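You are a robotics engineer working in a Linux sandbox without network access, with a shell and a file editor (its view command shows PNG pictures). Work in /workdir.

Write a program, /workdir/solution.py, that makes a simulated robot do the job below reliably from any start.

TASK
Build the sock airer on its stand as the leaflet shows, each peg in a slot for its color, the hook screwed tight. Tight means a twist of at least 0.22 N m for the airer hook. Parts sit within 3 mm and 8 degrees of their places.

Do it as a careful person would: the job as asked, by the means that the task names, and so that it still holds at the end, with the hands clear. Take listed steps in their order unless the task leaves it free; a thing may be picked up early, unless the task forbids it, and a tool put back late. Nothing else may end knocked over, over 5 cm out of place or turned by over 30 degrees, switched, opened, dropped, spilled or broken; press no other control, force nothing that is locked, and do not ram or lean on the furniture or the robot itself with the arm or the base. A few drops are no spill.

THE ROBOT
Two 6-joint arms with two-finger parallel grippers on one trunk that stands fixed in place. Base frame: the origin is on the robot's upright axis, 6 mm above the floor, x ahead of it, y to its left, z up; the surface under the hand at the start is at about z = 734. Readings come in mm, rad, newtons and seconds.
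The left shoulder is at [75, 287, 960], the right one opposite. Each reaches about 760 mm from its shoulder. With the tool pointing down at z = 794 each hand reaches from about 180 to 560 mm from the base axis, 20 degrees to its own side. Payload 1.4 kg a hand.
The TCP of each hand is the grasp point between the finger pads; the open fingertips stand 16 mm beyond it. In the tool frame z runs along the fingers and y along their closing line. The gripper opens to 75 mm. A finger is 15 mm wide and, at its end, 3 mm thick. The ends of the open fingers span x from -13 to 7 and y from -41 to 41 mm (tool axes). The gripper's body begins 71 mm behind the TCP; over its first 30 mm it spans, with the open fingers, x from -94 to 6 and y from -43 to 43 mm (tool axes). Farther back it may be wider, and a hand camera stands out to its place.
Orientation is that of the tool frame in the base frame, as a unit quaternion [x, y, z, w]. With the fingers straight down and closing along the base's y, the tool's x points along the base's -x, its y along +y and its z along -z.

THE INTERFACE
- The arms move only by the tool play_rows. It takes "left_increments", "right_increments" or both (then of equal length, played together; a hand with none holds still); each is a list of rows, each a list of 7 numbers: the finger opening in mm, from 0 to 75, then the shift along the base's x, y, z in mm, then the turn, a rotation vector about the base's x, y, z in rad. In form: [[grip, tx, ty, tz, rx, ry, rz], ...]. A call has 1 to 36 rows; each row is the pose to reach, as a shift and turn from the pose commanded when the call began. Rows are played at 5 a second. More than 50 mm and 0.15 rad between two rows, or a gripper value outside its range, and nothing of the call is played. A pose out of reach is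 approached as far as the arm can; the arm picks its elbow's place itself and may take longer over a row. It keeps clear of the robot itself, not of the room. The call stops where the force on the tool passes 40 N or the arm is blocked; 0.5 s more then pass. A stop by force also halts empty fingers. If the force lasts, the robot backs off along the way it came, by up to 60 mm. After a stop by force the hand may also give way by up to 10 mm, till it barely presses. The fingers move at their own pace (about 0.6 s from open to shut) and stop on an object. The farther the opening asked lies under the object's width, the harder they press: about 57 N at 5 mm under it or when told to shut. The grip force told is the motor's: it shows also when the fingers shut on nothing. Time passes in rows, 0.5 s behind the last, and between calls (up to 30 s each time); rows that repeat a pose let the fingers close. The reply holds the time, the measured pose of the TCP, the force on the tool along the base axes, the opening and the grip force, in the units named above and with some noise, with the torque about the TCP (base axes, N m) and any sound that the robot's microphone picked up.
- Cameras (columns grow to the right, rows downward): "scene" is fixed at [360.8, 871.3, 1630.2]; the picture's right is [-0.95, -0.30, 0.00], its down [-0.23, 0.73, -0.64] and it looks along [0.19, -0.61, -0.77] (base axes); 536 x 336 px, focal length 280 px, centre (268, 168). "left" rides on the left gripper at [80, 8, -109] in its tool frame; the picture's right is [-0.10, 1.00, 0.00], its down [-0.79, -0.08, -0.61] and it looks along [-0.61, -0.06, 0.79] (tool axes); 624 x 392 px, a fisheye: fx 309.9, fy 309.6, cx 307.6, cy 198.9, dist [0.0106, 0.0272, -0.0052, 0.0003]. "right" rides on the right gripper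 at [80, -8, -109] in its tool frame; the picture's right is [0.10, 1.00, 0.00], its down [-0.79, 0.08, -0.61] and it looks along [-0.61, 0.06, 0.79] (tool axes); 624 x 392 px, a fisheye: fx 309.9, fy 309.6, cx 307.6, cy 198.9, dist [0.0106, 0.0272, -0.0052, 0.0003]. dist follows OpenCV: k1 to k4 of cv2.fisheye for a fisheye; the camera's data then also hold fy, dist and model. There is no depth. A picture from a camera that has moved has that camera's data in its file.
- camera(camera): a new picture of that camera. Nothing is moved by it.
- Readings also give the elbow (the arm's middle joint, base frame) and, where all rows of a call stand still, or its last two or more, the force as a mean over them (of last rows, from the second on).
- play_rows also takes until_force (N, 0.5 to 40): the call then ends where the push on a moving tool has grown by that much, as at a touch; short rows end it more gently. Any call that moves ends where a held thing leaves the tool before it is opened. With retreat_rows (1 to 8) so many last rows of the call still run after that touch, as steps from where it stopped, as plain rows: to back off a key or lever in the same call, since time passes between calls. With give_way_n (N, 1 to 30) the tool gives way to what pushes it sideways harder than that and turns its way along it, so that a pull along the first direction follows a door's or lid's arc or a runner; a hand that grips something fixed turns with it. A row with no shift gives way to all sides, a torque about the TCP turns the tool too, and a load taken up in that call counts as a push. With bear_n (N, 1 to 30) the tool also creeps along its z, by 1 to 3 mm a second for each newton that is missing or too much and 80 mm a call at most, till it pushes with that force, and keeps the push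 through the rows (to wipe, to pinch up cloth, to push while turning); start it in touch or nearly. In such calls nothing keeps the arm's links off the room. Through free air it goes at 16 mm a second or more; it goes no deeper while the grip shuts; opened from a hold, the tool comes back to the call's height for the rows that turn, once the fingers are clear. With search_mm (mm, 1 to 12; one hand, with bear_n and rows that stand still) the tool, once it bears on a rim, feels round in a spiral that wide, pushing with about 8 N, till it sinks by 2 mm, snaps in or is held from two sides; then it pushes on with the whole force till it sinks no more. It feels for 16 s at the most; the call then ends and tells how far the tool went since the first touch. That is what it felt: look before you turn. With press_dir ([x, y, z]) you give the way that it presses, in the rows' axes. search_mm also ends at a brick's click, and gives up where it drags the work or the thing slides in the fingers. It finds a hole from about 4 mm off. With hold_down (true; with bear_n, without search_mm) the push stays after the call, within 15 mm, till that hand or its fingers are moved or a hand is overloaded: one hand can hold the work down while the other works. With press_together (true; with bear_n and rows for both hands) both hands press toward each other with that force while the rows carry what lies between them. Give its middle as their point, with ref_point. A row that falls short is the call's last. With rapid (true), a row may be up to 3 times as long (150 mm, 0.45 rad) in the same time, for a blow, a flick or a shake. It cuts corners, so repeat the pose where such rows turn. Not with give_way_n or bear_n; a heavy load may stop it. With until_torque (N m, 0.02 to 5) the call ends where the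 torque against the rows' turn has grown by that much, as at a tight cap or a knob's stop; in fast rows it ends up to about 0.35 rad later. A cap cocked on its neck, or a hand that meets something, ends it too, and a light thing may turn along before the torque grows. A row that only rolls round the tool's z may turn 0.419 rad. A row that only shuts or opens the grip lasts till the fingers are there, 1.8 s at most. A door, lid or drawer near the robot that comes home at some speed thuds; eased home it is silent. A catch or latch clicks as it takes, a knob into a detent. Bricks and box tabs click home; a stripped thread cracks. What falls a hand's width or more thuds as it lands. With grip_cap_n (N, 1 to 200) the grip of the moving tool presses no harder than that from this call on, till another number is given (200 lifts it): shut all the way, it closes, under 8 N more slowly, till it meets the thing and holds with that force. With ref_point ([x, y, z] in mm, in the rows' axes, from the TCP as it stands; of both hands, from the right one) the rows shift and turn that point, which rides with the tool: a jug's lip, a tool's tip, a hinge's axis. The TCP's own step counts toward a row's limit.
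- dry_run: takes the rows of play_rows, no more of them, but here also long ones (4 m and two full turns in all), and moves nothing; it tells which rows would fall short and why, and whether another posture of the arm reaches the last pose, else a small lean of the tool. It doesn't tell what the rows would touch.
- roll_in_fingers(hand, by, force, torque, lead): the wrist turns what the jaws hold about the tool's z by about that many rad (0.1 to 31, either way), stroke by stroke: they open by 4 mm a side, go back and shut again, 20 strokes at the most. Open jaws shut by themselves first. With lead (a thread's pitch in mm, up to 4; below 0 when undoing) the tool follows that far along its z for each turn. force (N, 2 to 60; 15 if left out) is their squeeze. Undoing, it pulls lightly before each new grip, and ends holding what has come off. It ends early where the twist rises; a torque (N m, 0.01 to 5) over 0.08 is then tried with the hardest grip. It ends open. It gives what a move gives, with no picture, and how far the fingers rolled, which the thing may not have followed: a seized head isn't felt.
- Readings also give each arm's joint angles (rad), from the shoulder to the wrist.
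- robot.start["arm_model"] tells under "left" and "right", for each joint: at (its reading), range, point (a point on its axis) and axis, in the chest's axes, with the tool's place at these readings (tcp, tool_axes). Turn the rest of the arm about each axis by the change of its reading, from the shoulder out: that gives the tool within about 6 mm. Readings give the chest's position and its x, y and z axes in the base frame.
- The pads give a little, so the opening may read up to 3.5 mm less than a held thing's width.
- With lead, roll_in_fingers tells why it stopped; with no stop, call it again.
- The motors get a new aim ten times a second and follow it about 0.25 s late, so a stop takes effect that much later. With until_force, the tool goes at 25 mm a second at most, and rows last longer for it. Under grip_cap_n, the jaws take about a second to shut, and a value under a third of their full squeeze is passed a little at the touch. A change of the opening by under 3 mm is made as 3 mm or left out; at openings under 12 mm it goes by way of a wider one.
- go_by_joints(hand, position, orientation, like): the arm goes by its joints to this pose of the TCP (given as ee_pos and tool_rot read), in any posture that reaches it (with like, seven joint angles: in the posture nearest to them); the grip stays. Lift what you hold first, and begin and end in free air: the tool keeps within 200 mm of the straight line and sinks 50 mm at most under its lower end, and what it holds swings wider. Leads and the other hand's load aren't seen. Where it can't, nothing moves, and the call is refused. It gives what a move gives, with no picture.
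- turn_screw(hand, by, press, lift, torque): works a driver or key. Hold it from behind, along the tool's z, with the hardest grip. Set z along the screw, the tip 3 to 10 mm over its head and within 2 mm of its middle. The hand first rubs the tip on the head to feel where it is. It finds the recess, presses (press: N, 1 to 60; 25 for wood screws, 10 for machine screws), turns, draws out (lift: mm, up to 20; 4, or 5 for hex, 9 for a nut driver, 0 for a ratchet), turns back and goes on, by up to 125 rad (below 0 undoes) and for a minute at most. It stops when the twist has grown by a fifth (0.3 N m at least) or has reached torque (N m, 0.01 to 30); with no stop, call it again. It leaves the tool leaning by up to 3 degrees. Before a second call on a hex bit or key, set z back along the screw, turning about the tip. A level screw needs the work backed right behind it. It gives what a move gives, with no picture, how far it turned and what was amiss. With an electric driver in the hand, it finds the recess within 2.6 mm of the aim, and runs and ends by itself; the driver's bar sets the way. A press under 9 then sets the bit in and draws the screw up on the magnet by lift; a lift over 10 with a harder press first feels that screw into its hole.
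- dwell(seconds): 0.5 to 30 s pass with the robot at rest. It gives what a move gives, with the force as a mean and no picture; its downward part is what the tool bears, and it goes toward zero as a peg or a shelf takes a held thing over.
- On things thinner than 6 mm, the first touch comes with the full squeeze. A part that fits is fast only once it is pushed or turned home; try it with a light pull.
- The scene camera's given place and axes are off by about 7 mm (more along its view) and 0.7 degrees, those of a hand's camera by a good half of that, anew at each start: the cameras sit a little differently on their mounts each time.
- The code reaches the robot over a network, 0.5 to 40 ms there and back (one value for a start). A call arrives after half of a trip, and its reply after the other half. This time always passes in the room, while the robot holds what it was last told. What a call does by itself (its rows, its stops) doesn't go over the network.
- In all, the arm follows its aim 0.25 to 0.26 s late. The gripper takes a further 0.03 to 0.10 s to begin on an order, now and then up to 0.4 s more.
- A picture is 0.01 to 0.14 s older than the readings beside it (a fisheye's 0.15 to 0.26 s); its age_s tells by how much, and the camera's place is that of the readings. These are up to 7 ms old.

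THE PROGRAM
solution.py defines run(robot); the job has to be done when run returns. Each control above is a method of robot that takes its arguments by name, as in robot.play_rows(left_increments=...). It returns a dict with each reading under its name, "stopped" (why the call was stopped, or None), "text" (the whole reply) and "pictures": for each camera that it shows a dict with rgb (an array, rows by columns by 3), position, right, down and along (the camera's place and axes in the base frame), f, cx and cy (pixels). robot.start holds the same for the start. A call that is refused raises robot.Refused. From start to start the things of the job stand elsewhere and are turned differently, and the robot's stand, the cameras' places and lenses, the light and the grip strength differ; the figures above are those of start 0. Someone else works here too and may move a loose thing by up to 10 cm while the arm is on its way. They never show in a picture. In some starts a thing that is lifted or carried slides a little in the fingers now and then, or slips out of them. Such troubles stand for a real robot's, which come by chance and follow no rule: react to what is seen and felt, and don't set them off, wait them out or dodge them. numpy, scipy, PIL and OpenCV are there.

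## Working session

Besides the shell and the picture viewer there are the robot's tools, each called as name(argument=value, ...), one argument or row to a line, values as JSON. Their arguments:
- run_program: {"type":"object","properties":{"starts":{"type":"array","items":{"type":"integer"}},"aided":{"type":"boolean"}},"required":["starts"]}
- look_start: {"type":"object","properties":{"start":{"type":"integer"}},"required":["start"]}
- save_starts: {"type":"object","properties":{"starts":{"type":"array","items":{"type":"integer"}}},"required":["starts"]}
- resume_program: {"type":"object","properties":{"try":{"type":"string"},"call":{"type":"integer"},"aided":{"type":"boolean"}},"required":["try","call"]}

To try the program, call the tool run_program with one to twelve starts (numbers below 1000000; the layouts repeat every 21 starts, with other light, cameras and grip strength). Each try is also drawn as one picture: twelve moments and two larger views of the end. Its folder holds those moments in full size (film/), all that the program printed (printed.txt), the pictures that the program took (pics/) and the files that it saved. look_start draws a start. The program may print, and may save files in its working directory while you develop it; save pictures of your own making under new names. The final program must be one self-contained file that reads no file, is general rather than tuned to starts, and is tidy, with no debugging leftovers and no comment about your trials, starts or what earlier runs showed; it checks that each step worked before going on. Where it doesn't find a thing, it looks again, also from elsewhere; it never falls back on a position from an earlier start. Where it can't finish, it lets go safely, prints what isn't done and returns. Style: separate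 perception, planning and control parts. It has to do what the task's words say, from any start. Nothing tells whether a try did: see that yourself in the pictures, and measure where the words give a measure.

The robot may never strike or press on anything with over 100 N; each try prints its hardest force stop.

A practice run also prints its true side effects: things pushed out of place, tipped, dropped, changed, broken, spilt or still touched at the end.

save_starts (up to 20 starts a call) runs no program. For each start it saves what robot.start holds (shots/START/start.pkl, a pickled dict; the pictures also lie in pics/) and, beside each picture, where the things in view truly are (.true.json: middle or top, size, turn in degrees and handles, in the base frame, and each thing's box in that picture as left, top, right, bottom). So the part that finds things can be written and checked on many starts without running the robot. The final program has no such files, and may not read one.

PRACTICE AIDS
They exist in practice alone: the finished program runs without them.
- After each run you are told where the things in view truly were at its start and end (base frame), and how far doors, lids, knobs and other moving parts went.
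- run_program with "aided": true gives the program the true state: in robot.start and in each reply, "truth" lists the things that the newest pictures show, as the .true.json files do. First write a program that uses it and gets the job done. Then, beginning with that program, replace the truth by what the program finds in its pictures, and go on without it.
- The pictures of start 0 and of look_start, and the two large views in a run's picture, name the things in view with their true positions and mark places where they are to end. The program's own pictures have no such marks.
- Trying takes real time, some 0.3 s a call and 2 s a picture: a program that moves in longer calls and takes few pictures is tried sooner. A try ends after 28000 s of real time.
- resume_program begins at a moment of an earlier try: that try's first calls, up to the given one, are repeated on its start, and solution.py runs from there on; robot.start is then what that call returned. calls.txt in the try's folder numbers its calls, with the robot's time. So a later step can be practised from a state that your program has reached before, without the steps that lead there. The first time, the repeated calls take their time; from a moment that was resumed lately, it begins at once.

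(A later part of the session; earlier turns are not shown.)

```bash
cd /workdir && cat src/e_world.py
```

```text
# =============================================================================
# Perception 2: one Kalman filter over the arms' errors, the kit's scale and every body's pose.
# =============================================================================

PIXEL_SIGMA = 0.5
FULL_WEIGHT_EDGES = 40


def sigmas(x, y, z, roll, pitch, yaw):
    return np.array([x, y, z, roll * DEG, pitch * DEG, yaw * DEG])


@dataclass(eq=False)
class Body:
    """A thing whose pose is kept relative to its parent: the table (None), another body or an arm."""
    name: str
    shape: Shape
    block: slice
    parent: object = None
    local: np.ndarray = None
    sigma: np.ndarray = None
    last_place: np.ndarray = None

    @property
    def root(self):
        return self.parent.root if isinstance(self.parent, Body) else self


@dataclass
class Posture:
    """What an arm reads, and the way each joint last went."""
    q: np.ndarray
    last_way: np.ndarray
    gap: float


@dataclass
class View:
    arm: Arm
    posture: Posture
    picture: Picture
    support: dict = field(default_factory=dict)


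class World:
    SCALE, HEIGHT = 2 * len(ERROR_SIGMA), 2 * len(ERROR_SIGMA) + 1

    def __init__(self, start, table_guess):
        n = len(ERROR_SIGMA)
        self.arms = {side: Arm(start, side) for side in HANDS}
        self.blocks = {self.arms[side]: slice(k * n, (k + 1) * n) for k, side in enumerate(HANDS)}
        self.postures, self.last_seen_from = {}, {}
        self.bodies = []
        self.sigma = np.r_[ERROR_SIGMA, ERROR_SIGMA, 0.06, 10.0]
        self.cov = np.diag(self.sigma ** 2)
        self.set_state(np.r_[np.zeros(2 * n), 1.0, table_guess])

    def set_state(self, x):
        self.x = x
        self.scale, self.table = x[self.SCALE], x[self.HEIGHT]
        for arm, block in self.blocks.items():
            arm.errors = x[block]

    # ----- bodies

    def declare(self, name, shape):
        """A body that has no place yet."""
        body = Body(name, shape, slice(len(self.x), len(self.x) + 6))
        self.set_state(np.r_[self.x, np.zeros(6)])
        self.cov = np.pad(self.cov, (0, 6))
        return body

    def attach(self, body, parent, local, sigma):
        """Gives a body a new place, forgetting what was known of the old one."""
        body.parent, body.local, body.sigma = parent, np.array(local), sigma
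        self.cov[body.block] = 0
        self.cov[:, body.block] = 0
        self.loosen(body, sigma)
        if body not in self.bodies:
            self.bodies.append(body)

    def loosen(self, body, sigma):
        self.cov[body.block, body.block] += np.diag(sigma ** 2)

    def lose(self, body):
        if body in self.bodies:
            body.last_place = self.pose_of(body)[:3, 3]
            self.bodies.remove(body)

    def local_pose(self, body):
        d = self.x[body.block]
        return body.local @ pose(d[:3], rot(d[3:]))

    def sized(self, t):
        return pose(t[:3, 3] * self.scale, t[:3, :3])

    def tool(self, arm):
        posture = self.postures[arm]
        return arm.true_tool(posture.q, posture.last_way)

    def pose_of(self, body):
        return self.placed(body.parent, self.local_pose(body))

    def local_to(self, parent, t):
        """A pose in the world as one relative to a parent."""
        if parent is None:
            return shifted(t, -Z * self.table)
        if isinstance(parent, Arm):
            return inv(self.tool(parent)) @ t
        t = inv(self.pose_of(parent)) @ t
        return pose(t[:3, 3] / self.scale, t[:3, :3])

    def placed(self, parent, local):
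        if parent is None:
            return shifted(local, Z * self.table)
        if isinstance(parent, Arm):
            return self.tool(parent) @ local
        return self.pose_of(parent) @ self.sized(local)

    def solid(self, body):
        return body.shape, self.pose_of(body), self.scale

    def camera(self, view):
        return view.arm.true_tool(view.posture.q, view.posture.last_way) @ view.arm.mount()

    # ----- how things move with the state: rows are a twist about the world's origin, and growth

    @staticmethod
    def twist_at(point):
        return np.block([[np.eye(3), skew(point)], [np.zeros((3, 3)), np.eye(3)]])

    def arm_motion(self, arm, posture, with_mount):
        def place(errors):
            t = arm.true_tool(posture.q, posture.last_way, errors)
            return t @ arm.mount(errors) if with_mount else t

        here = place(arm.errors)
        steps = place(arm.errors + 1e-5 * np.eye(len(ERROR_SIGMA)))
        spin = steps[:, :3, :3] @ here[:3, :3].T
        motion = np.zeros((7, len(self.x)))
        motion[:6, self.blocks[arm]] = self.twist_at(here[:3, 3]) @ np.c_[
            steps[:, :3, 3] - here[:3, 3], spin[:, 2, 1], spin[:, 0, 2], spin[:, 1, 0]].T * 1e5
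        return motion

    def body_motion(self, body, tool_motions):
        t = self.pose_of(body)
        if isinstance(body.parent, Body):
            motion = self.body_motion(body.parent, tool_motions)
        else:
            motion = np.zeros((7, len(self.x)))
            if body.parent is None:
                motion[2, self.HEIGHT] = 1
            else:
                if body.parent not in tool_motions:
                    tool_motions[body.parent] = self.arm_motion(body.parent, self.postures[body.parent], False)
                motion += tool_motions[body.parent]
            motion[:3, self.SCALE], motion[6, self.SCALE] = -t[:3, 3] / self.scale, 1 / self.scale
        motion[:6, body.block] = self.twist_at(t[:3, 3]) @ np.kron(np.eye(2), t[:3, :3])
        return motion

    def relative_motions(self, view, bodies):
        camera, tools = self.arm_motion(view.arm, view.posture, True), {}
        return {body: self.body_motion(body, tools) - camera for body in bodies}

    # ----- measuring

    def arrive(self, view):
        """What an arm's error model doesn't explain changes as the arm goes elsewhere."""
        before = self.last_seen_from.get(view.arm)
        self.last_seen_from[view.arm] = view.posture.q
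        if before is not None:
            distance = norm(view.posture.q - before)
            kept = math.exp(-distance / 0.6 - min(0.08, 40 * distance))
            block = np.arange(len(self.x))[self.blocks[view.arm]][DRIFT]
            self.x[block] *= kept
            self.cov[block] *= kept
            self.cov[:, block] *= kept
            self.cov[block, block] += (1 - kept ** 2) * ERROR_SIGMA[DRIFT] ** 2

    def doubt(self, arm):
        """Allows for an error of the arm that its model doesn't foresee."""
        block = np.arange(len(self.x))[self.blocks[arm]][DRIFT]
        self.cov[block, block] += 30 * ERROR_SIGMA[DRIFT] ** 2

    def uncertainty(self, arm, q):
        """How far the tool may be from where it is thought to be in this posture."""
        motion = self.twist_at(-arm.fk(q)[:3, 3]) @ self.arm_motion(arm, Posture(q, 0, 0), False)[:6]
        return math.sqrt(np.trace(motion[:3] @ self.cov @ motion[:3].T))

    def residuals(self, view, body, edges):
        """How far found edges lie from the model's, and how that goes with the body's motion."""
        camera, lens = self.camera(view), view.picture.lens
        points = apply(self.pose_of(body), edges.point * self.scale)
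        seen = apply(inv(camera), points)
        miss = ((edges.pixel - lens.project(seen)) * edges.normal).sum(1) - edges.rounding
        gain = np.einsum('ni,nij->nj', edges.normal, lens.jacobian(seen)) @ camera[:3, :3].T
        return miss, np.c_[gain, np.cross(points, gain), (points * gain).sum(1)]

    def solve(self, view, matches, prior, spreads):
        """Moves the state to the best fit of prior and edges; returns the information in the edges."""
        motions = self.relative_motions(view, matches)
        information = np.zeros_like(self.cov)
        for spread in spreads:
            information, pull = np.zeros_like(self.cov), np.zeros(len(self.x))
            for body, edges in matches.items():
                miss, gain = self.residuals(view, body, edges)
                weight = 1 / (1 + (miss / (2 * spread)) ** 2) ** 2
                weight *= min(1, FULL_WEIGHT_EDGES / (weight.sum() + 1e-9)) / spread ** 2
                used = np.flatnonzero(np.any(motions[body], axis=0))
                rows = gain @ motions[body][:, used]
                information[np.ix_(used, used)] += rows.T @ (rows * weight[:, None])
                pull[used] += rows.T @ (weight * miss)
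            self.move_to_best(prior, information, pull)
        return information

    def move_to_best(self, prior, information, pull):
        pull = pull + information @ (self.x - prior)
        self.set_state(prior + self.cov @ np.linalg.solve(np.eye(len(prior)) + information @ self.cov, pull))

    def commit(self, information):
        cov = np.linalg.solve(np.eye(len(self.x)) + self.cov @ information, self.cov)
        self.cov = (cov + cov.T) / 2
        for body in self.bodies:
            body.local = self.local_pose(body)
            self.x[body.block] = 0

    def fit_points(self, view, body, points, pixels, spread):
        """Fits points of a body, in its own frame, to where they show."""
        n, prior = len(points), self.x.copy()
        edges = Edges(np.tile(points, (2, 1)), np.zeros((2 * n, 3)), np.tile(pixels, (2, 1)), np.repeat(np.eye(2), n, 0),
                      np.zeros(2 * n), np.zeros((2 * n, 3)))
        for factor in (30, 8, 2, 1):
            information = self.solve(view, {body: edges}, prior, [factor * spread])
        self.commit(information)

    def fit_fingers(self, view):
        """Finds how the camera sits on the gripper from the outline of the open fingers."""
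        picture, arm, prior = view.picture, view.arm, self.x.copy()
        outlines = [finger_outline(side, view.posture.gap)[4:-11] for side in (-1, 1)]
        points = np.concatenate([(outline[1:] + outline[:-1]) / 2 for outline in outlines])
        steps = np.concatenate([side * np.diff(outline, axis=0) for side, outline in zip((-1, 1), outlines)])
        block = np.arange(len(prior))[self.blocks[arm]][MOUNT]
        picture.free = np.ones_like(picture.free)
        for reach in (20, 12, 6, 3, 2):
            mount = arm.mount()
            pixel = picture.lens.project(apply(inv(mount), points))
            along = unit(picture.lens.project(apply(inv(mount), points + 0.1 * steps)) - pixel)
            edges = picture.find_edges(Edges(points, steps, pixel, along[:, ::-1] * (1, -1), np.zeros(len(points)),
                                             np.tile((0.6, 0, 0), (len(points), 1))), reach)
            seen = apply(inv(mount), edges.point)
            miss = ((edges.pixel - picture.lens.project(seen)) * edges.normal).sum(1)
            gain = -np.einsum('ni,nij->nj', edges.normal, picture.lens.jacobian(seen)) @ mount[:3, :3].T
            rows = np.zeros((len(miss), len(prior)))
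            rows[:, block] = np.c_[gain, np.cross(edges.point - mount[:3, 3], gain)]
            weight = 0.2 / (1 + (miss / (reach / 2)) ** 2) ** 2
            information = rows.T @ (rows * weight[:, None])
            self.move_to_best(prior, information, rows.T @ (weight * miss))
        self.commit(information)
        picture.mask_gripper(arm.mount(), view.posture.gap)

    def fit(self, view, bodies=None, reaches=(7, 3.5, 2)):
        """Fits the model's edges to a picture. A body that doesn't show as expected is left out."""
        bodies = list(self.bodies if bodies is None else bodies)
        prior, picture = self.x.copy(), view.picture
        while True:
            for reach in reaches:
                camera, solids = self.camera(view), {body: self.solid(body) for body in self.bodies}
                expected = {body: picture.predict_edges(camera, solids[body], solids.values()) for body in bodies}
                expected = {body: edges for body, edges in expected.items() if len(edges.point) >= 6}
                matches = {body: picture.find_edges(edges, reach) for body, edges in expected.items()}
                information = self.solve(view, matches, prior, [max(PIXEL_SIGMA, reach / k) for k in (2.5, 4, 7)])
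            for body, edges in matches.items():
                view.support[body] = Support.of(expected[body], edges.pick(np.abs(self.residuals(view, body, edges)[0]) < 1.2))
            bodies = [body for body in matches if view.support[body].share > 0.4]
            if len(bodies) == len(matches):
                return self.commit(information)
            self.set_state(prior.copy())

    def save(self):
        return self.x.copy(), self.cov.copy(), [(body, body.parent, body.local) for body in self.bodies]

    def restore(self, saved):
        x, cov, places = saved
        self.set_state(x.copy())
        self.cov = cov.copy()
        self.bodies = [body for body, _, _ in places]
        for body, parent, local in places:
            body.parent, body.local = parent, local

    def start_over(self):
        """Keeps the estimates as starting values but forgets how sure they were."""
        sigma = np.r_[self.sigma, np.zeros(len(self.x) - len(self.sigma))]
        for body in self.bodies:
            sigma[body.block] = body.sigma
        self.cov = np.diag(sigma ** 2)

    def anchor(self, body):
        """Pins the frame to the table and to a body that doesn't move."""
        information = np.zeros_like(self.cov)
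        for k, sigma in ((self.HEIGHT, 0.01), (body.block.start, 0.01), (body.block.start + 1, 0.01), (body.block.start + 5, 1e-4)):
            information[k, k] = sigma ** -2
        self.commit(information)


@dataclass
class Support:
    """How many edges of a body should show in a picture, and what share of them does; also for its crosswise edges alone."""
    count: int = 0
    share: float = 0.0
    cross_count: int = 0
    cross_share: float = 0.0

    @staticmethod
    def of(expected, found):
        cross, cross_found = (int((np.abs(edges.tangent[:, 0]) < 0.7).sum()) for edges in (expected, found))
        return Support(len(expected.point), len(found.point) / len(expected.point), cross, cross_found / max(cross, 1))

    @staticmethod
    def pooled(supports):
        count, cross = sum(s.count for s in supports), sum(s.cross_count for s in supports)
        return Support(count, sum(s.count * s.share for s in supports) / max(count, 1),
                       cross, sum(s.cross_count * s.cross_share for s in supports) / max(cross, 1))

    @property
    def good(self):
        return self.share > 0.55 and (self.cross_share > 0.45 or self.cross_count < 5)
```

```bash
cd /workdir && grep -l "slipped\|left the tool\|leaves the tool" runs/*/log.txt; grep -n "slipped out" runs/*/log.txt | cut -c1-200; sed -n '/def finger_outline/,$p' src/c_arm.py; cat lg.sh
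```

```text
runs/033_start1/log.txt
runs/038_start1/log.txt
runs/038_start1/log.txt:358:PRINT 265 Trying again: the cover strip slipped out of the fingers
def finger_outline(side, gap, steps=6):
    along = np.linspace(0, len(FINGER_OUTLINE) - 1, steps * (len(FINGER_OUTLINE) - 1) + 1)
    points = np.stack([np.interp(along, range(len(FINGER_OUTLINE)), column) for column in FINGER_OUTLINE.T], 1)
    return (points + Y * gap / 2) * (1, side, 1)


@functools.lru_cache(64)
def gripper_balls(gap, sign=0):
    """Balls (x, y, z, radius) that stand for the gripper's fingers and body, and for the camera of the arm with this sign."""
    balls = []
    for z in (14, 10, 5, 0, -6, -13, -21, -30, -40, -52, -66):
        front, back = np.interp(z, (-66, -18, 14), (-82, -31, -4.5)), np.interp(z, (-66, 0, 14), (0, 5, 4))
        radius = np.interp(z, (-66, -50, -14, 14), (14, 12, 3.8, 1.5))
        for x in np.linspace(front, back, 2 + int((back - front) / (radius + 3))):
            balls += [(x, side * (gap / 2 + radius), z, radius) for side in (-1, 1)]
    balls += [(x, y, -84, 16) for x in (-82, -63, -44, -25, -6) for y in (-36, -18, 0, 18, 36)]
    balls += [(-44, 0, -122, 40), (-44, 0, -170, 42), (86, 9 * sign, -117, 21)]
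    balls += [(x, sign * (x + 44) / 14, -120, 7) for x in range(0, 65, 9)]
    return np.array(balls)
#!/bin/bash
# lg.sh run from to
f=$(ls -d /workdir/runs/$1*|head -1)/log.txt
awk -v a=${2:-0} -v b=${3:-99999} '{ if ($1=="play"||$1=="look"||$1=="call") n=$2; if (n>=a && n<=b) print }' $f | sed 's/  */ /g; s/\[ /[/g; s/array//g; s/ \]/]/g' | cut -c1-${4:-190}
```

```bash
cd /workdir && cat src/d_pictures.py
```

```text
# =============================================================================
# Perception 1: pictures, and the edges in them that a model of the scene predicts.
# =============================================================================

# Colours of top faces against a white table, by material.
COLOURS = np.array([(1.0, 1.0, 1.0), (0.98, 0.84, 0.52), (0.56, 0.37, 0.24), (0.40, 0.41, 0.47), (0.7, 0.7, 0.7),
                    (1.0, 0.88, 0.33), (0.26, 0.45, 0.80), (0.76, 0.22, 0.18), (0.36, 0.68, 0.43)])
GAMMA = 1.7
SIDE_SHADE = 0.68
LIGHTNESS_WEIGHT = 0.55


def features(rgb):
    """Log lightness, yellowness and redness."""
    r, g, b = np.moveaxis(np.maximum(rgb, 0) + 0.05, -1, 0)
    return np.stack([LIGHTNESS_WEIGHT * np.log((r + g + b) / 3), np.log((r + g) / (2 * b)), np.log(r / g)], -1)


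class Lens:
    def __init__(self, data):
        self.f = np.array([data['f'], data.get('fy', data['f'])])
        self.centre = np.array([data['cx'], data['cy']])
        self.k = np.array(data['dist'])
        self.size = np.array(data['rgb'].shape[1::-1])

    def bend(self, t):
        k, t2 = self.k, t * t
        return (t * (1 + t2 * (k[0] + t2 * (k[1] + t2 * (k[2] + t2 * k[3])))),
                1 + t2 * (3 * k[0] + t2 * (5 * k[1] + t2 * (7 * k[2] + 9 * t2 * k[3]))))

    def project(self, p):
        r = np.hypot(p[..., 0], p[..., 1]) + 1e-9
        return self.centre + self.f * p[..., :2] * (self.bend(np.arctan2(r, p[..., 2]))[0] / r)[..., None]

    def jacobian(self, p):
        """Pixels per mm along the camera's axes: (n, 2, 3)."""
        return np.stack([self.project(p + 0.05 * e) - self.project(p - 0.05 * e) for e in np.eye(3)], -1) * 10

    def rays(self, uv):
        xy = (np.asarray(uv, float) - self.centre) / self.f
        r = np.linalg.norm(xy, axis=-1) + 1e-9
        t = r.copy()
        for _ in range(5):
            value, slope = self.bend(t)
            t = t - (value - r) / slope
        return np.concatenate([xy * (np.sin(t) / r)[..., None], np.cos(t)[..., None]], -1)


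def cast(solids, origin, rays):
    """First hits of rays on (shape, pose, scale) solids: distance, material, how far the face looks up."""
    depth = np.full(len(rays), np.inf)
    material = np.full(len(rays), TABLE)
    up = np.ones(len(rays))
    for shape, t, scale in solids:
        o = (origin - t[:3, 3]) @ t[:3, :3] / scale
        d = rays @ t[:3, :3] / scale + 1e-12
        a, b = (shape.low - o) / d, (shape.high - o) / d
        near = np.flatnonzero(np.maximum(np.minimum(a, b).max(1), 0) < np.maximum(a, b).min(1))
        if not len(near):
            continue
        normals = shape.planes[..., :3]
        rate = np.einsum('skc,nc->nsk', normals, d[near]) + 1e-12
        crossing = -(normals @ o + shape.planes[..., 3]) / rate
        entries = np.where(rate < 0, crossing, -np.inf)
        enter = entries.max(2)
        enter[(enter > np.where(rate > 0, crossing, np.inf).min(2)) | (enter < 0)] = np.inf
        rows, piece = np.arange(len(near)), enter.argmin(1)
        closer = enter[rows, piece] < depth[near]
        rows, piece, near = rows[closer], piece[closer], near[closer]
        depth[near], material[near] = enter[rows, piece], shape.material[piece]
        up[near] = np.abs(normals[piece, entries[rows, piece].argmax(1)] @ t[2, :3])
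    return depth, material, up


@dataclass
class Edges:
    """Edge samples of one body in one picture. Point and tangent are in the body's frame."""
    point: np.ndarray
    tangent: np.ndarray
    pixel: np.ndarray
    normal: np.ndarray
    rounding: np.ndarray
    contrast: np.ndarray

    def pick(self, keep):
        return Edges(*(values[keep] for values in vars(self).values()))


class Picture:
    def __init__(self, data, mount, gap):
        self.lens = Lens(data)
        rgb = data['rgb'].astype(np.float32)
        self.mask_gripper(mount, gap)
        some = rgb[::4, ::4][self.free[::4, ::4]]
        paleness = some.min(1)
        low, high = np.percentile(paleness, (65, 95))
        self.rgb = rgb / np.median(some[(paleness >= low) & (paleness <= high)], axis=0).astype(np.float32)
        self.light = self.rgb ** GAMMA
        self.features = features(cv2.GaussianBlur(self.rgb, (0, 0), 0.6)).astype(np.float32)

    def mask_gripper(self, mount, gap, margin=2):
        width, height = self.lens.size
        hidden = np.zeros((height, width), np.uint8)
        rail = self.lens.project(apply(inv(mount), np.linspace((8, -64, -59), (8, 64, -59), 12)))
        outlines = [self.lens.project(apply(inv(mount), finger_outline(side, gap))) for side in (-1, 1)]
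        for outline in outlines + [np.r_[rail, [(rail[-1, 0], height), (rail[0, 0], height)]]]:
            cv2.fillPoly(hidden, [outline.round().astype(np.int32)], 1)
        v, u = np.mgrid[:height, :width]
        in_lens = np.hypot(u - self.lens.centre[0], v - self.lens.centre[1]) < 1.12 * self.lens.f[0]
        self.free = in_lens & (cv2.dilate(hidden, np.ones((2 * margin + 1,) * 2, np.uint8)) == 0)

    def is_free(self, uv):
        inside = np.all((uv > 2) & (uv < self.lens.size - 3), axis=-1)
        u, v = np.moveaxis(np.where(inside[..., None], uv, 0).round().astype(int), -1, 0)
        return inside & self.free[v, u]

    @staticmethod
    def sample(image, uv):
        return cv2.remap(image, uv.astype(np.float32), None, cv2.INTER_LINEAR, borderMode=cv2.BORDER_REPLICATE)

    def predict_edges(self, camera, solid, solids):
        """The edges of a body that show from this camera pose, with the contrast to expect across them."""
        shape, t, scale = solid
        e = shape.edges
        to_camera = inv(camera) @ t
        p = apply(to_camera, e[:, :3] * scale)
        tangent, face_a, face_b = (e[:, k:k + 3] @ to_camera[:3, :3].T for k in (3, 6, 9))
        view = unit(p)
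        front_a, front_b = -(face_a * view).sum(1), -(face_b * view).sum(1)
        is_hole, radius = e[:, 12] < 0, np.maximum(e[:, 12], 0)
        crease = (front_a > 0) & (front_b > 0)
        keep = np.where(is_hole, front_a > 0.25, np.maximum(front_a, front_b) > 0.02) & ~(crease & (radius > 0))
        keep &= (view[:, 2] > 0.3) & (np.abs((tangent * view).sum(1)) < 0.97) & self.is_free(self.lens.project(p))
        index = np.flatnonzero(keep)
        p, tangent, face_a, face_b, view, is_hole, radius = (
            v[index] for v in (p, tangent, face_a, face_b, view, is_hole, radius))
        across = unit(np.cross(tangent, view))
        across *= np.where((across * (face_a + face_b)).sum(1) < 0, -1, 1)[:, None]
        jacobian = self.lens.jacobian(p)
        along = unit(np.einsum('nij,nj->ni', jacobian, tangent))
        normal = np.c_[-along[:, 1], along[:, 0]]
        gain = np.einsum('ni,nij,nj->n', normal, jacobian, across)
        normal *= np.sign(gain)[:, None]
        rounding = np.abs(gain) * radius * scale
        pixel = self.lens.project(p) + normal * rounding[:, None]

        distance = np.linalg.norm(p, axis=1)
        offsets = np.stack([-1.6 - 0.5 * rounding, 1.6 + 0.5 * rounding, 0 * rounding - 0.05], 1)
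        rays = self.lens.rays(pixel[:, None] + offsets[..., None] * normal[:, None]).reshape(-1, 3)
        depth, material, up = (v.reshape(-1, 3) for v in cast(solids, camera[:3, 3], rays @ camera[:3, :3].T))
        colour = COLOURS[material[:, :2]] * (SIDE_SHADE + (1 - SIDE_SHADE) * up[:, :2])[..., None]
        contrast = features(colour[:, 1]) - features(colour[:, 0])
        inward = np.sign(np.einsum('ni,nij,nj->n', normal, jacobian, face_b))
        contrast[is_hole] = np.outer(inward[is_hole], (-0.4, 0, 0))
        seen = (depth[:, 2] > distance - 2.5 - 3 * radius) & (depth[:, :2].min(1) > distance - 14)
        seen &= (material[:, :2] != STEEL).all(1) & (material[:, :2] == e[index, 13:14]).any(1)
        seen &= np.linalg.norm(contrast, axis=1) > 0.1
        return Edges(e[index, :3], e[index, 3:6], pixel, normal, rounding, contrast).pick(seen)

    def find_edges(self, edges, reach):
        """Moves each predicted edge onto the best step of the expected kind within `reach` pixels."""
        if not len(edges.point):
            return edges
        steps = np.arange(-2 * int(reach + 3.5), 2 * int(reach + 3.5) + 1) / 2
        uv = edges.pixel[:, None] + steps[:, None] * edges.normal[:, None]
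        size = np.linalg.norm(edges.contrast, axis=1)
        profile = np.einsum('nkc,nc->nk', self.sample(self.features, uv), edges.contrast / size[:, None])
        rise = np.zeros_like(profile)
        rise[:, 2:-2] = (profile[:, 4:] - profile[:, :-4]) / size[:, None]
        peak = (rise >= np.roll(rise, 1, 1)) & (rise > np.roll(rise, -1, 1)) & (rise > 0.22) & (np.abs(steps) <= reach)
        score = np.where(peak & self.is_free(uv), np.minimum(rise, 0.8) * np.exp(-0.7 * (steps / reach) ** 2), 0)
        best = score.argmax(1)
        found = score.max(1) > 0
        edges, offset = edges.pick(found), steps[best[found]]
        if not len(offset):
            return edges
        near = np.arange(-4, 5) / 2
        for _ in range(2):
            rgb = self.sample(self.light, edges.pixel[:, None] + (offset[:, None] + near)[..., None] * edges.normal[:, None])
            step = rgb[:, -2:].mean(1) - rgb[:, :2].mean(1)
            slope = np.maximum(np.einsum('nkc,nc->nk', np.diff(rgb, axis=1), step), 0) ** 2 + 1e-12
            offset = offset + slope @ (near[1:] - 0.25) / slope.sum(1)
        edges.pixel = edges.pixel + offset[:, None] * edges.normal
        return edges
```

```bash
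cd /workdir && grep -n "PRINT\|left the tool\|slip" runs/038_start1/log.txt | cut -c1-220; grep -n "PRINT\|left the tool\|slip" runs/033_start1/log.txt | cut -c1-220; tail -30 runs/038_start1/log.txt | cut -c1-200; ls runs/038_start1 runs/038_start1/dbg | tail -20
```

```text
50:PRINT 59 Done: looking round
164:PRINT 136 Done: clearing the site
211:PRINT 166 Done: the spine on the stand
337:PRINT 249 Done: the cross bars
357:  call 265 play_rows stopped in row 8 (right hand): the held thing left the tool; the commanded pose is now the measured one stopped in row 8 (right hand): the held thing left the tool; the commanded pose is now the 
358:PRINT 265 Trying again: the cover strip slipped out of the fingers
453:PRINT 346 Done: the cover strip
759:PRINT 600 Done: the hook screwed tight
1327:PRINT 1017 Done: the yellow pegs
1413:PRINT 1079 Trying again: the peg is not where it was
297:  call 369 play_rows stopped in row 5 (left hand): the held thing left the tool; the commanded pose is now the measured one stopped in row 5 (left hand): the held thing left the tool; the commanded pose is now the me
298:   play 369 31 2.1s tool [514.7 607.8 882.8] f [0. 0. 0.] tw 0.00/0.02 F [-0.8 -0.4  0.2] gap 19.7  stopped in row 5 (left hand): the held thing left the tool; the commanded pose is now the measured one
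    pegs.remove(self.insist(lambda: self.fill_slot(parent, slot, pegs)))
                ~~~~~~~~~~~^^^^^^^^^^^^^^^^^^^^^^^^^^^^^^^^^^^^^^^^^^^^
  File "/workdir/src/m_builder.py", line 183, in insist
    result = step()
  File "/workdir/src/m_builder.py", line 275, in <lambda>
    pegs.remove(self.insist(lambda: self.fill_slot(parent, slot, pegs)))
                                    ~~~~~~~~~~~~~~^^^^^^^^^^^^^^^^^^^^
  File "/workdir/src/m_builder.py", line 259, in fill_slot
    peg = self.advance(pegs, lambda: self.slot_seats(parent, slot))
  File "/workdir/src/m_builder.py", line 134, in advance
    self.find(bodies[0])
    ~~~~~~~~~^^^^^^^^^^^
  File "/workdir/src/k_scout.py", line 320, in find
    self.search([body], views)
    ~~~~~~~~~~~^^^^^^^^^^^^^^^
  File "/workdir/src/k_scout.py", line 310, in search
    if self.adopt_best(body, ((0, None, place, ON_TABLE) for place in places), views, enough=0):
       ~~~~~~~~~~~~~~~^^^^^^^^^^^^^^^^^^^^^^^^^^^^^^^^^^^^^^^^^^^^^^^^^^^^^^^^^^^^^^^^^^^^^^^^^
  File "/workdir/src/k_scout.py", line 287, in adopt_best
    for score, *place in candidates:
                         ^^^^^^^^^^
  File "/workdir/src/k_scout.py", line 310, in <genexpr>
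    if self.adopt_best(body, ((0, None, place, ON_TABLE) for place in places), views, enough=0):
                                                                      ^^^^^^
  File "/workdir/src/f_detect.py", line 244, in matches
    likely = (cv2.blur(self.maps[material], (5, 5)) > 0.45) & (cv2.blur(self.maps[None], (window, window)) > 0.2)
                       ~~~~~~~~~^^^^^^^^^^
KeyError: np.int64(6)

checkpoint end call 1087 cpu 241
1039.jpg
1039.pkl
1053.jpg
1053.pkl
1056.jpg
1056.pkl
1058.jpg
1058.pkl
1074.jpg
1074.pkl
1076.jpg
1076.pkl
1079.jpg
1079.pkl
1082.jpg
1082.pkl
1084.jpg
1084.pkl
1087.jpg
1087.pkl
```

```bash
cd /workdir && cat src/a_geometry.py ed.py t51.py && sed -n '1,/def finger_outline/p' src/c_arm.py
```

```text
import contextlib
import functools
import itertools
import math
from dataclasses import dataclass, field, replace

import cv2
import numpy as np
from scipy.spatial import ConvexHull
from scipy.spatial.transform import Rotation

# =============================================================================
# Geometry. Lengths are in mm, angles in rad; a pose is a 4 x 4 matrix.
# =============================================================================

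DEG = math.pi / 180
X, Y, Z = np.eye(3)
DOWN = np.diag([-1.0, 1.0, -1.0])
UPRIGHT = 0.8  # the cosine of the tilt up to which a part counts as upright


def unit(v):
    v = np.asarray(v, float)
    return v / (np.linalg.norm(v, axis=-1, keepdims=True) + 1e-12)


def skew(v):
    return np.array([[0, -v[2], v[1]], [v[2], 0, -v[0]], [-v[1], v[0], 0]])


def rot(w):
    """Rotation matrix of a rotation vector."""
    angle = math.sqrt(w[0] * w[0] + w[1] * w[1] + w[2] * w[2])
    if angle < 1e-9:
        return np.eye(3)
    k = skew(w) / angle
    return np.eye(3) + math.sin(angle) * k + (1 - math.cos(angle)) * (k @ k)


def rotvec(r):
    return Rotation.from_matrix(r).as_rotvec()


def pose(p=(0, 0, 0), r=None):
    t = np.eye(4)
    t[:3, 3] = p
    if r is not None:
        t[:3, :3] = r
    return t


def poses(positions, rotations):
    t = np.zeros(np.broadcast_shapes(np.shape(positions)[:-1], np.shape(rotations)[:-2]) + (4, 4))
    t[..., :3, 3], t[..., :3, :3], t[..., 3, 3] = positions, rotations, 1
    return t


def flat_pose(p, yaw):
    return pose(p, rot(Z * yaw))


def inv(t):
    return pose(-t[:3, :3].T @ t[:3, 3], t[:3, :3].T)


def apply(t, points):
    return np.asarray(points, float) @ t[:3, :3].T + t[:3, 3]


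def shifted(t, d):
    return poses(t[..., :3, 3] + d, t[..., :3, :3])


def nudged(t, d):
    """The pose shifted by d[:3] and turned by d[3:] about its own origin, in world axes."""
    turn = rot(d[3:]) if d.ndim == 1 else Rotation.from_rotvec(d[:, 3:]).as_matrix()
    return poses(t[..., :3, 3] + d[..., :3], turn @ t[..., :3, :3])


def difference(a, b):
    """The nudge that takes pose b to pose a."""
    return np.r_[a[:3, 3] - b[:3, 3], rotvec(a[:3, :3] @ b[:3, :3].T)]


def yaw_of(t):
    return math.atan2(t[1, 0], t[0, 0])


def wrap(angle, period=2 * math.pi):
    return (angle + period / 2) % period - period / 2


def norm(v):
    return float(np.linalg.norm(v))


def grid(*axes):
    return np.array(list(itertools.product(*axes)), float).T
def sub(f,a,b):
    f='/workdir/src/'+[n for n in __import__('os').listdir('/workdir/src') if n.startswith(f+'_')][0] if len(f)==1 else f
    s=open(f).read();assert s.count(a)==1,(f,a,s.count(a));open(f,'w').write(s.replace(a,b))
def cut(f,a,b,new):
    f='/workdir/src/'+[n for n in __import__('os').listdir('/workdir/src') if n.startswith(f+'_')][0] if len(f)==1 else f
    s=open(f).read();assert s.count(a)==1,(f,a,s.count(a));i=s.index(a);j=s.index(b,i) if b else len(s);open(f,'w').write(s[:i]+new+s[j:])
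"""crops about the peg nearest the tool: size run:n ..."""
from dbg import *
import sys
size=float(sys.argv[1]);ims=[]
for a in sys.argv[2:]:
    run,n=a.split(':');ov=n.endswith('o');n=int(n.rstrip('o'));W,v,rgb=snap(run+'/../'+run if 0 else run,n);c=W.camera(v);tool=W.tool(v.arm)
    b=min((b for b in W.bodies if b.name=='peg'),key=lambda b:norm((W.pose_of(b)-tool)[:2,3]));p=apply(W.pose_of(b),-Z*25 if isinstance(b.parent,Arm) else Z*10)
    s=apply(inv(c),p);uv=v.picture.lens.project(s);r=size/norm(s)*310/2
    k=390/(2*r);src=overlay(W,v,rgb,4) if ov else rgb[...,::-1];z=4 if ov else 1
    im=cv2.warpAffine(src,np.array([[k/z,0,195-k*uv[0]],[0,k/z,195-k*uv[1]]]),(390,390),flags=cv2.INTER_CUBIC);cv2.putText(im,a[4:],(3,14),0,0.5,(0,0,255),1);ims.append(im)
mont(ims,'v/m.png',4)
# =============================================================================
# The arm: kinematics as read, and the errors that lie between reading and truth.
# =============================================================================

HANDS = ('left', 'right')
MOVING_JOINTS = [0, 1, 3, 4, 5, 6]
ELBOW_MIN = 0.33
STIFFNESS = np.array([80.0, 80.0, 80.0, 10.0, 10.0, 10.0])  # N m per rad that the command leads by
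FRICTION_LEAD = np.array([3.5, 10.0, 8.0, 6.0, 6.0, 3.5]) * 1e-3

# The error terms of one arm, and how large each may be before anything has been seen. The offsets turn the tool
# more than they shift it: the joints make up for them, but for SHIFT and TRIM and by MOST_TRIM at the most.
# DRIFT is what the other terms leave unexplained.
BASE, OFFSET, SAG, PLAY, BACKLASH, MOUNT, DRIFT, TRIM, SHIFT = (slice(a, a + 6) for a in range(0, 54, 6))
ERROR_SIGMA = np.r_[[1.5, 1.5, 1.5], np.array([0.5, 1.0, 1.0]) * DEG,
                    np.array([0.7, 0.7, 0.7, 3.5, 2.5, 2.5]) * DEG,
                    np.array([0, 0.08, 0.15, 0.4, 0.4, 0.3]) * DEG,
                    np.array([0, 0, 0, 0.1, 0.12, 0.08]) * DEG,
                    np.array([0.15, 0.04, 0.04, 0.04, 0.05, 0.05]) * DEG,
                    [3.5, 3.5, 3.5], np.array([0.4, 0.4, 0.4]) * DEG,
                    [0.8, 0.8, 0.8], np.array([0.13, 0.13, 0.13]) * DEG,
                    np.full(6, 0.6 * DEG), [4.5, 4.5, 4]]
MOST_TRIM = 0.15


def turns(axis, angles):
    """Rotation matrices about one of the coordinate axes."""
    r = np.zeros(np.shape(angles) + (3, 3))
    i, j = (axis + 1) % 3, (axis + 2) % 3
    r[..., axis, axis] = 1
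    r[..., i, i] = r[..., j, j] = np.cos(angles)
    r[..., j, i] = np.sin(angles)
    r[..., i, j] = -r[..., j, i]
    return r


class Arm:
    """A swivel, three pitch joints in one plane, a wrist yaw and a roll. The right arm mirrors the left.

    Places in the arm's plane are complex numbers: reach + 1j * height.
    """

    def __init__(self, start, side):
        model = start['arm_model'][side]
        self.side = side
        self.sign = 1 if side == 'left' else -1
        mirror = np.array([1, self.sign, 1])
        self.mirror = np.outer(np.r_[mirror, 1], np.r_[mirror, 1])
        at, axes, points, limits = (np.array(model[k])[MOVING_JOINTS] for k in ('at', 'axis', 'point', 'range'))
        points = points + start['chest position']
        self.low, self.high = limits.T.copy()
        self.low[2] = ELBOW_MIN
        wrist = points[4] + axes[4] * ((points[5] - points[4]) @ axes[4])
        self.to_wrist = np.array(model['tool_axes']) @ (wrist - model['tcp'] - start['chest position']) * mirror
        self.foot = points[0] * (1, 1, 0)
        radial = np.array([math.cos(at[0]), -self.sign * math.sin(at[0]), 0])
        chain = np.array([complex((p - self.foot) @ radial, p[2]) for p in (*points[1:4], wrist)])
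        self.shoulder = chain[0]
        self.links = np.diff(chain) * np.exp(1j * np.cumsum(at[1:4]))
        self.errors = np.zeros(len(ERROR_SIGMA))
        self.camera_mount = None
        self.levers = 1000 * self.jacobian(self.ik(pose(self.foot + (380, 0, 830), DOWN)))[:3].T

    def chain(self, q):
        """Shoulder, elbow, fore wrist and wrist in the base frame."""
        links = self.links * np.exp(-1j * np.cumsum(q[..., 1:4], -1))
        places = self.shoulder + np.cumsum(np.concatenate([0 * links[..., :1], links], -1), -1)
        swivel = -self.sign * q[..., :1]
        return self.foot + np.stack([places.real * np.cos(swivel), places.real * np.sin(swivel), places.imag], -1)

    def fk(self, q):
        q = np.asarray(q, float)
        t = np.zeros(q.shape[:-1] + (4, 4))
        t[..., :3, :3] = (turns(2, -q[..., 0]) @ turns(1, q[..., 1:4].sum(-1) - math.pi)
                          @ turns(0, q[..., 4] - math.pi / 2) @ turns(2, q[..., 5]) @ DOWN)
        t[..., :3, 3] = self.chain(q)[..., 3, :] * (1, self.sign, 1) - t[..., :3, :3] @ self.to_wrist
        t[..., 3, 3] = 1
        return t * self.mirror

    def ik(self, t):
        """Joint angles for tool poses. Beyond reach the elbow's angle falls under its limit."""
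        t = t * self.mirror
        r = t[..., :3, :3]
        wrist = t[..., :3, 3] + r @ self.to_wrist - self.foot * (1, self.sign, 1)
        swivel = np.arctan2(wrist[..., 1], wrist[..., 0])
        r = turns(2, -swivel) @ r
        pitch = math.pi - np.arctan2(r[..., 0, 2], -r[..., 2, 2])
        lean = np.arcsin(np.clip(r[..., 1, 2], -1, 1))
        r = turns(0, -lean) @ turns(1, math.pi - pitch) @ r @ DOWN
        span = np.hypot(wrist[..., 0], wrist[..., 1]) + 1j * wrist[..., 2] - self.shoulder - self.links[2] * np.exp(-1j * pitch)
        a, b = np.abs(self.links[:2])
        cosine = (np.abs(span) ** 2 - a * a - b * b) / (2 * a * b)
        elbow = np.arccos(np.clip(cosine, -1, 1)) + np.angle(self.links[1] / self.links[0]) - np.maximum(cosine - 1, 0)
        shoulder = np.angle((self.links[0] + self.links[1] * np.exp(-1j * elbow)) / span)
        return np.stack([-swivel, shoulder, elbow, pitch - shoulder - elbow, lean + math.pi / 2,
                         np.arctan2(r[..., 1, 0], r[..., 0, 0])], -1)

    def jacobian(self, q):
        """The tool's shift in m and turn in rad for each rad of each joint."""
        t = self.fk(q + np.r_[np.zeros((1, 6)), 1e-5 * np.eye(6)])
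        spin = t[1:, :3, :3] @ t[0, :3, :3].T
        return np.c_[(t[1:, :3, 3] - t[0, :3, 3]) / 1000, spin[:, 2, 1], spin[:, 0, 2], spin[:, 1, 0]].T * 1e5

    def lead_for(self, q, force, twist=0.0):
        """By how much the command has to lead for the tool to exert a force, and a twist about the upright."""
        return self.jacobian(q).T @ np.r_[force, 0, 0, twist] / STIFFNESS

    def loads(self, q):
        """Roughly what gravity loads each joint with, in N m."""
        shoulder, elbow, fore, wrist = np.moveaxis(self.chain(q), -2, 0)
        t = self.fk(q)
        hand = t[..., :3, 3] + t[..., :3, :3] @ (-35, 0, -90)
        frame = turns(2, -self.sign * q[..., 0])
        yaw_axis = self.sign * (frame @ turns(1, q[..., 1:4].sum(-1) - math.pi))[..., 0]

        def moment(axis, point, masses):
            lever = sum(mass * (place - point) for mass, place in masses)
            return 9.81e-3 * (lever[..., 0] * axis[..., 1] - lever[..., 1] * axis[..., 0])

        masses = [(1.4, (shoulder + elbow) / 2), (1.0, (elbow + fore) / 2), (0.4, fore), (0.4, wrist), (0.8, hand)]
        return np.stack([0 * q[..., 0], moment(frame[..., 1], shoulder, masses), moment(frame[..., 1], elbow, masses[1:]),
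                         moment(frame[..., 1], fore, masses[3:]), moment(yaw_axis, wrist, masses[4:]),
                         moment(-self.sign * t[..., :3, 2], wrist, masses[4:])], -1)

    def joint_errors(self, q, last_way, errors):
        t, loads = self.fk(q), self.loads(q)
        shift = errors[..., SHIFT] - errors[..., OFFSET] @ self.levers
        trim = errors[..., TRIM] + 1000 * (self.ik(shifted(t, shift / 1000)) - self.ik(t))
        trim /= np.maximum(1, np.abs(trim).max(-1, keepdims=True) / MOST_TRIM)
        return (trim + errors[..., OFFSET] + errors[..., SAG] * loads + errors[..., PLAY] * np.tanh(loads / 0.05)
                - errors[..., BACKLASH] * last_way)

    def base_error(self, errors):
        centre = self.foot + Z * self.shoulder.imag
        return nudged(pose(centre), errors[..., BASE]) @ pose(-centre)

    def true_tool(self, q, last_way=0, errors=None):
        """Where the tool truly is when the joints read q."""
        errors = self.errors if errors is None else errors
        q = np.asarray(q, float)
        return nudged(self.base_error(errors) @ self.fk(q + self.joint_errors(q, last_way, errors)), errors[..., DRIFT])

    def readings_for(self, t, rounds=3):
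        """What the joints read when the tool truly is at t."""
        true = self.ik(inv(self.base_error(self.errors)) @ nudged(t, -self.errors[DRIFT]))
        q = true - self.errors[OFFSET]
        near = self.slack(q) > -0.25
        for _ in range(rounds):
            q[near] = true[near] - self.joint_errors(np.clip(q[near], self.low, self.high), 0, self.errors)
        return q

    def slack(self, q):
        """How far the joints stay inside their ranges."""
        return np.minimum(q - self.low, self.high - q).min(-1)

    def mount(self, errors=None):
        """The camera's pose in the tool frame."""
        return nudged(self.camera_mount, (self.errors if errors is None else errors)[..., MOUNT])

    def joints_from(self, reply):
        """The joint readings, sharpened by the reading of the TCP."""
        q = np.array(reply[self.side + '_joint angles'])[MOVING_JOINTS]
        jacobian = 1000 * self.jacobian(q)[:3]
        miss = reply[self.side + '_ee_pos'] - self.fk(q)[:3, 3]
        return q + jacobian.T @ np.linalg.solve(jacobian @ jacobian.T + 1e5 * np.eye(3), miss)


# The gripper in the tool frame. A finger's outline as the camera sees it: x, y beyond the pad, z.
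FINGER_OUTLINE = np.array([(-84, 3.5, -66), (-33, 0.7, -18), (-6, 0, 14), (5.5, 0, 15.3), (6.8, 2.4, 13.5),
                           (7.3, 6.6, -14), (7, 22, -50), (7, 25.5, -66)])
FULL_GAP = 75.0


def finger_outline(side, gap, steps=6):
```

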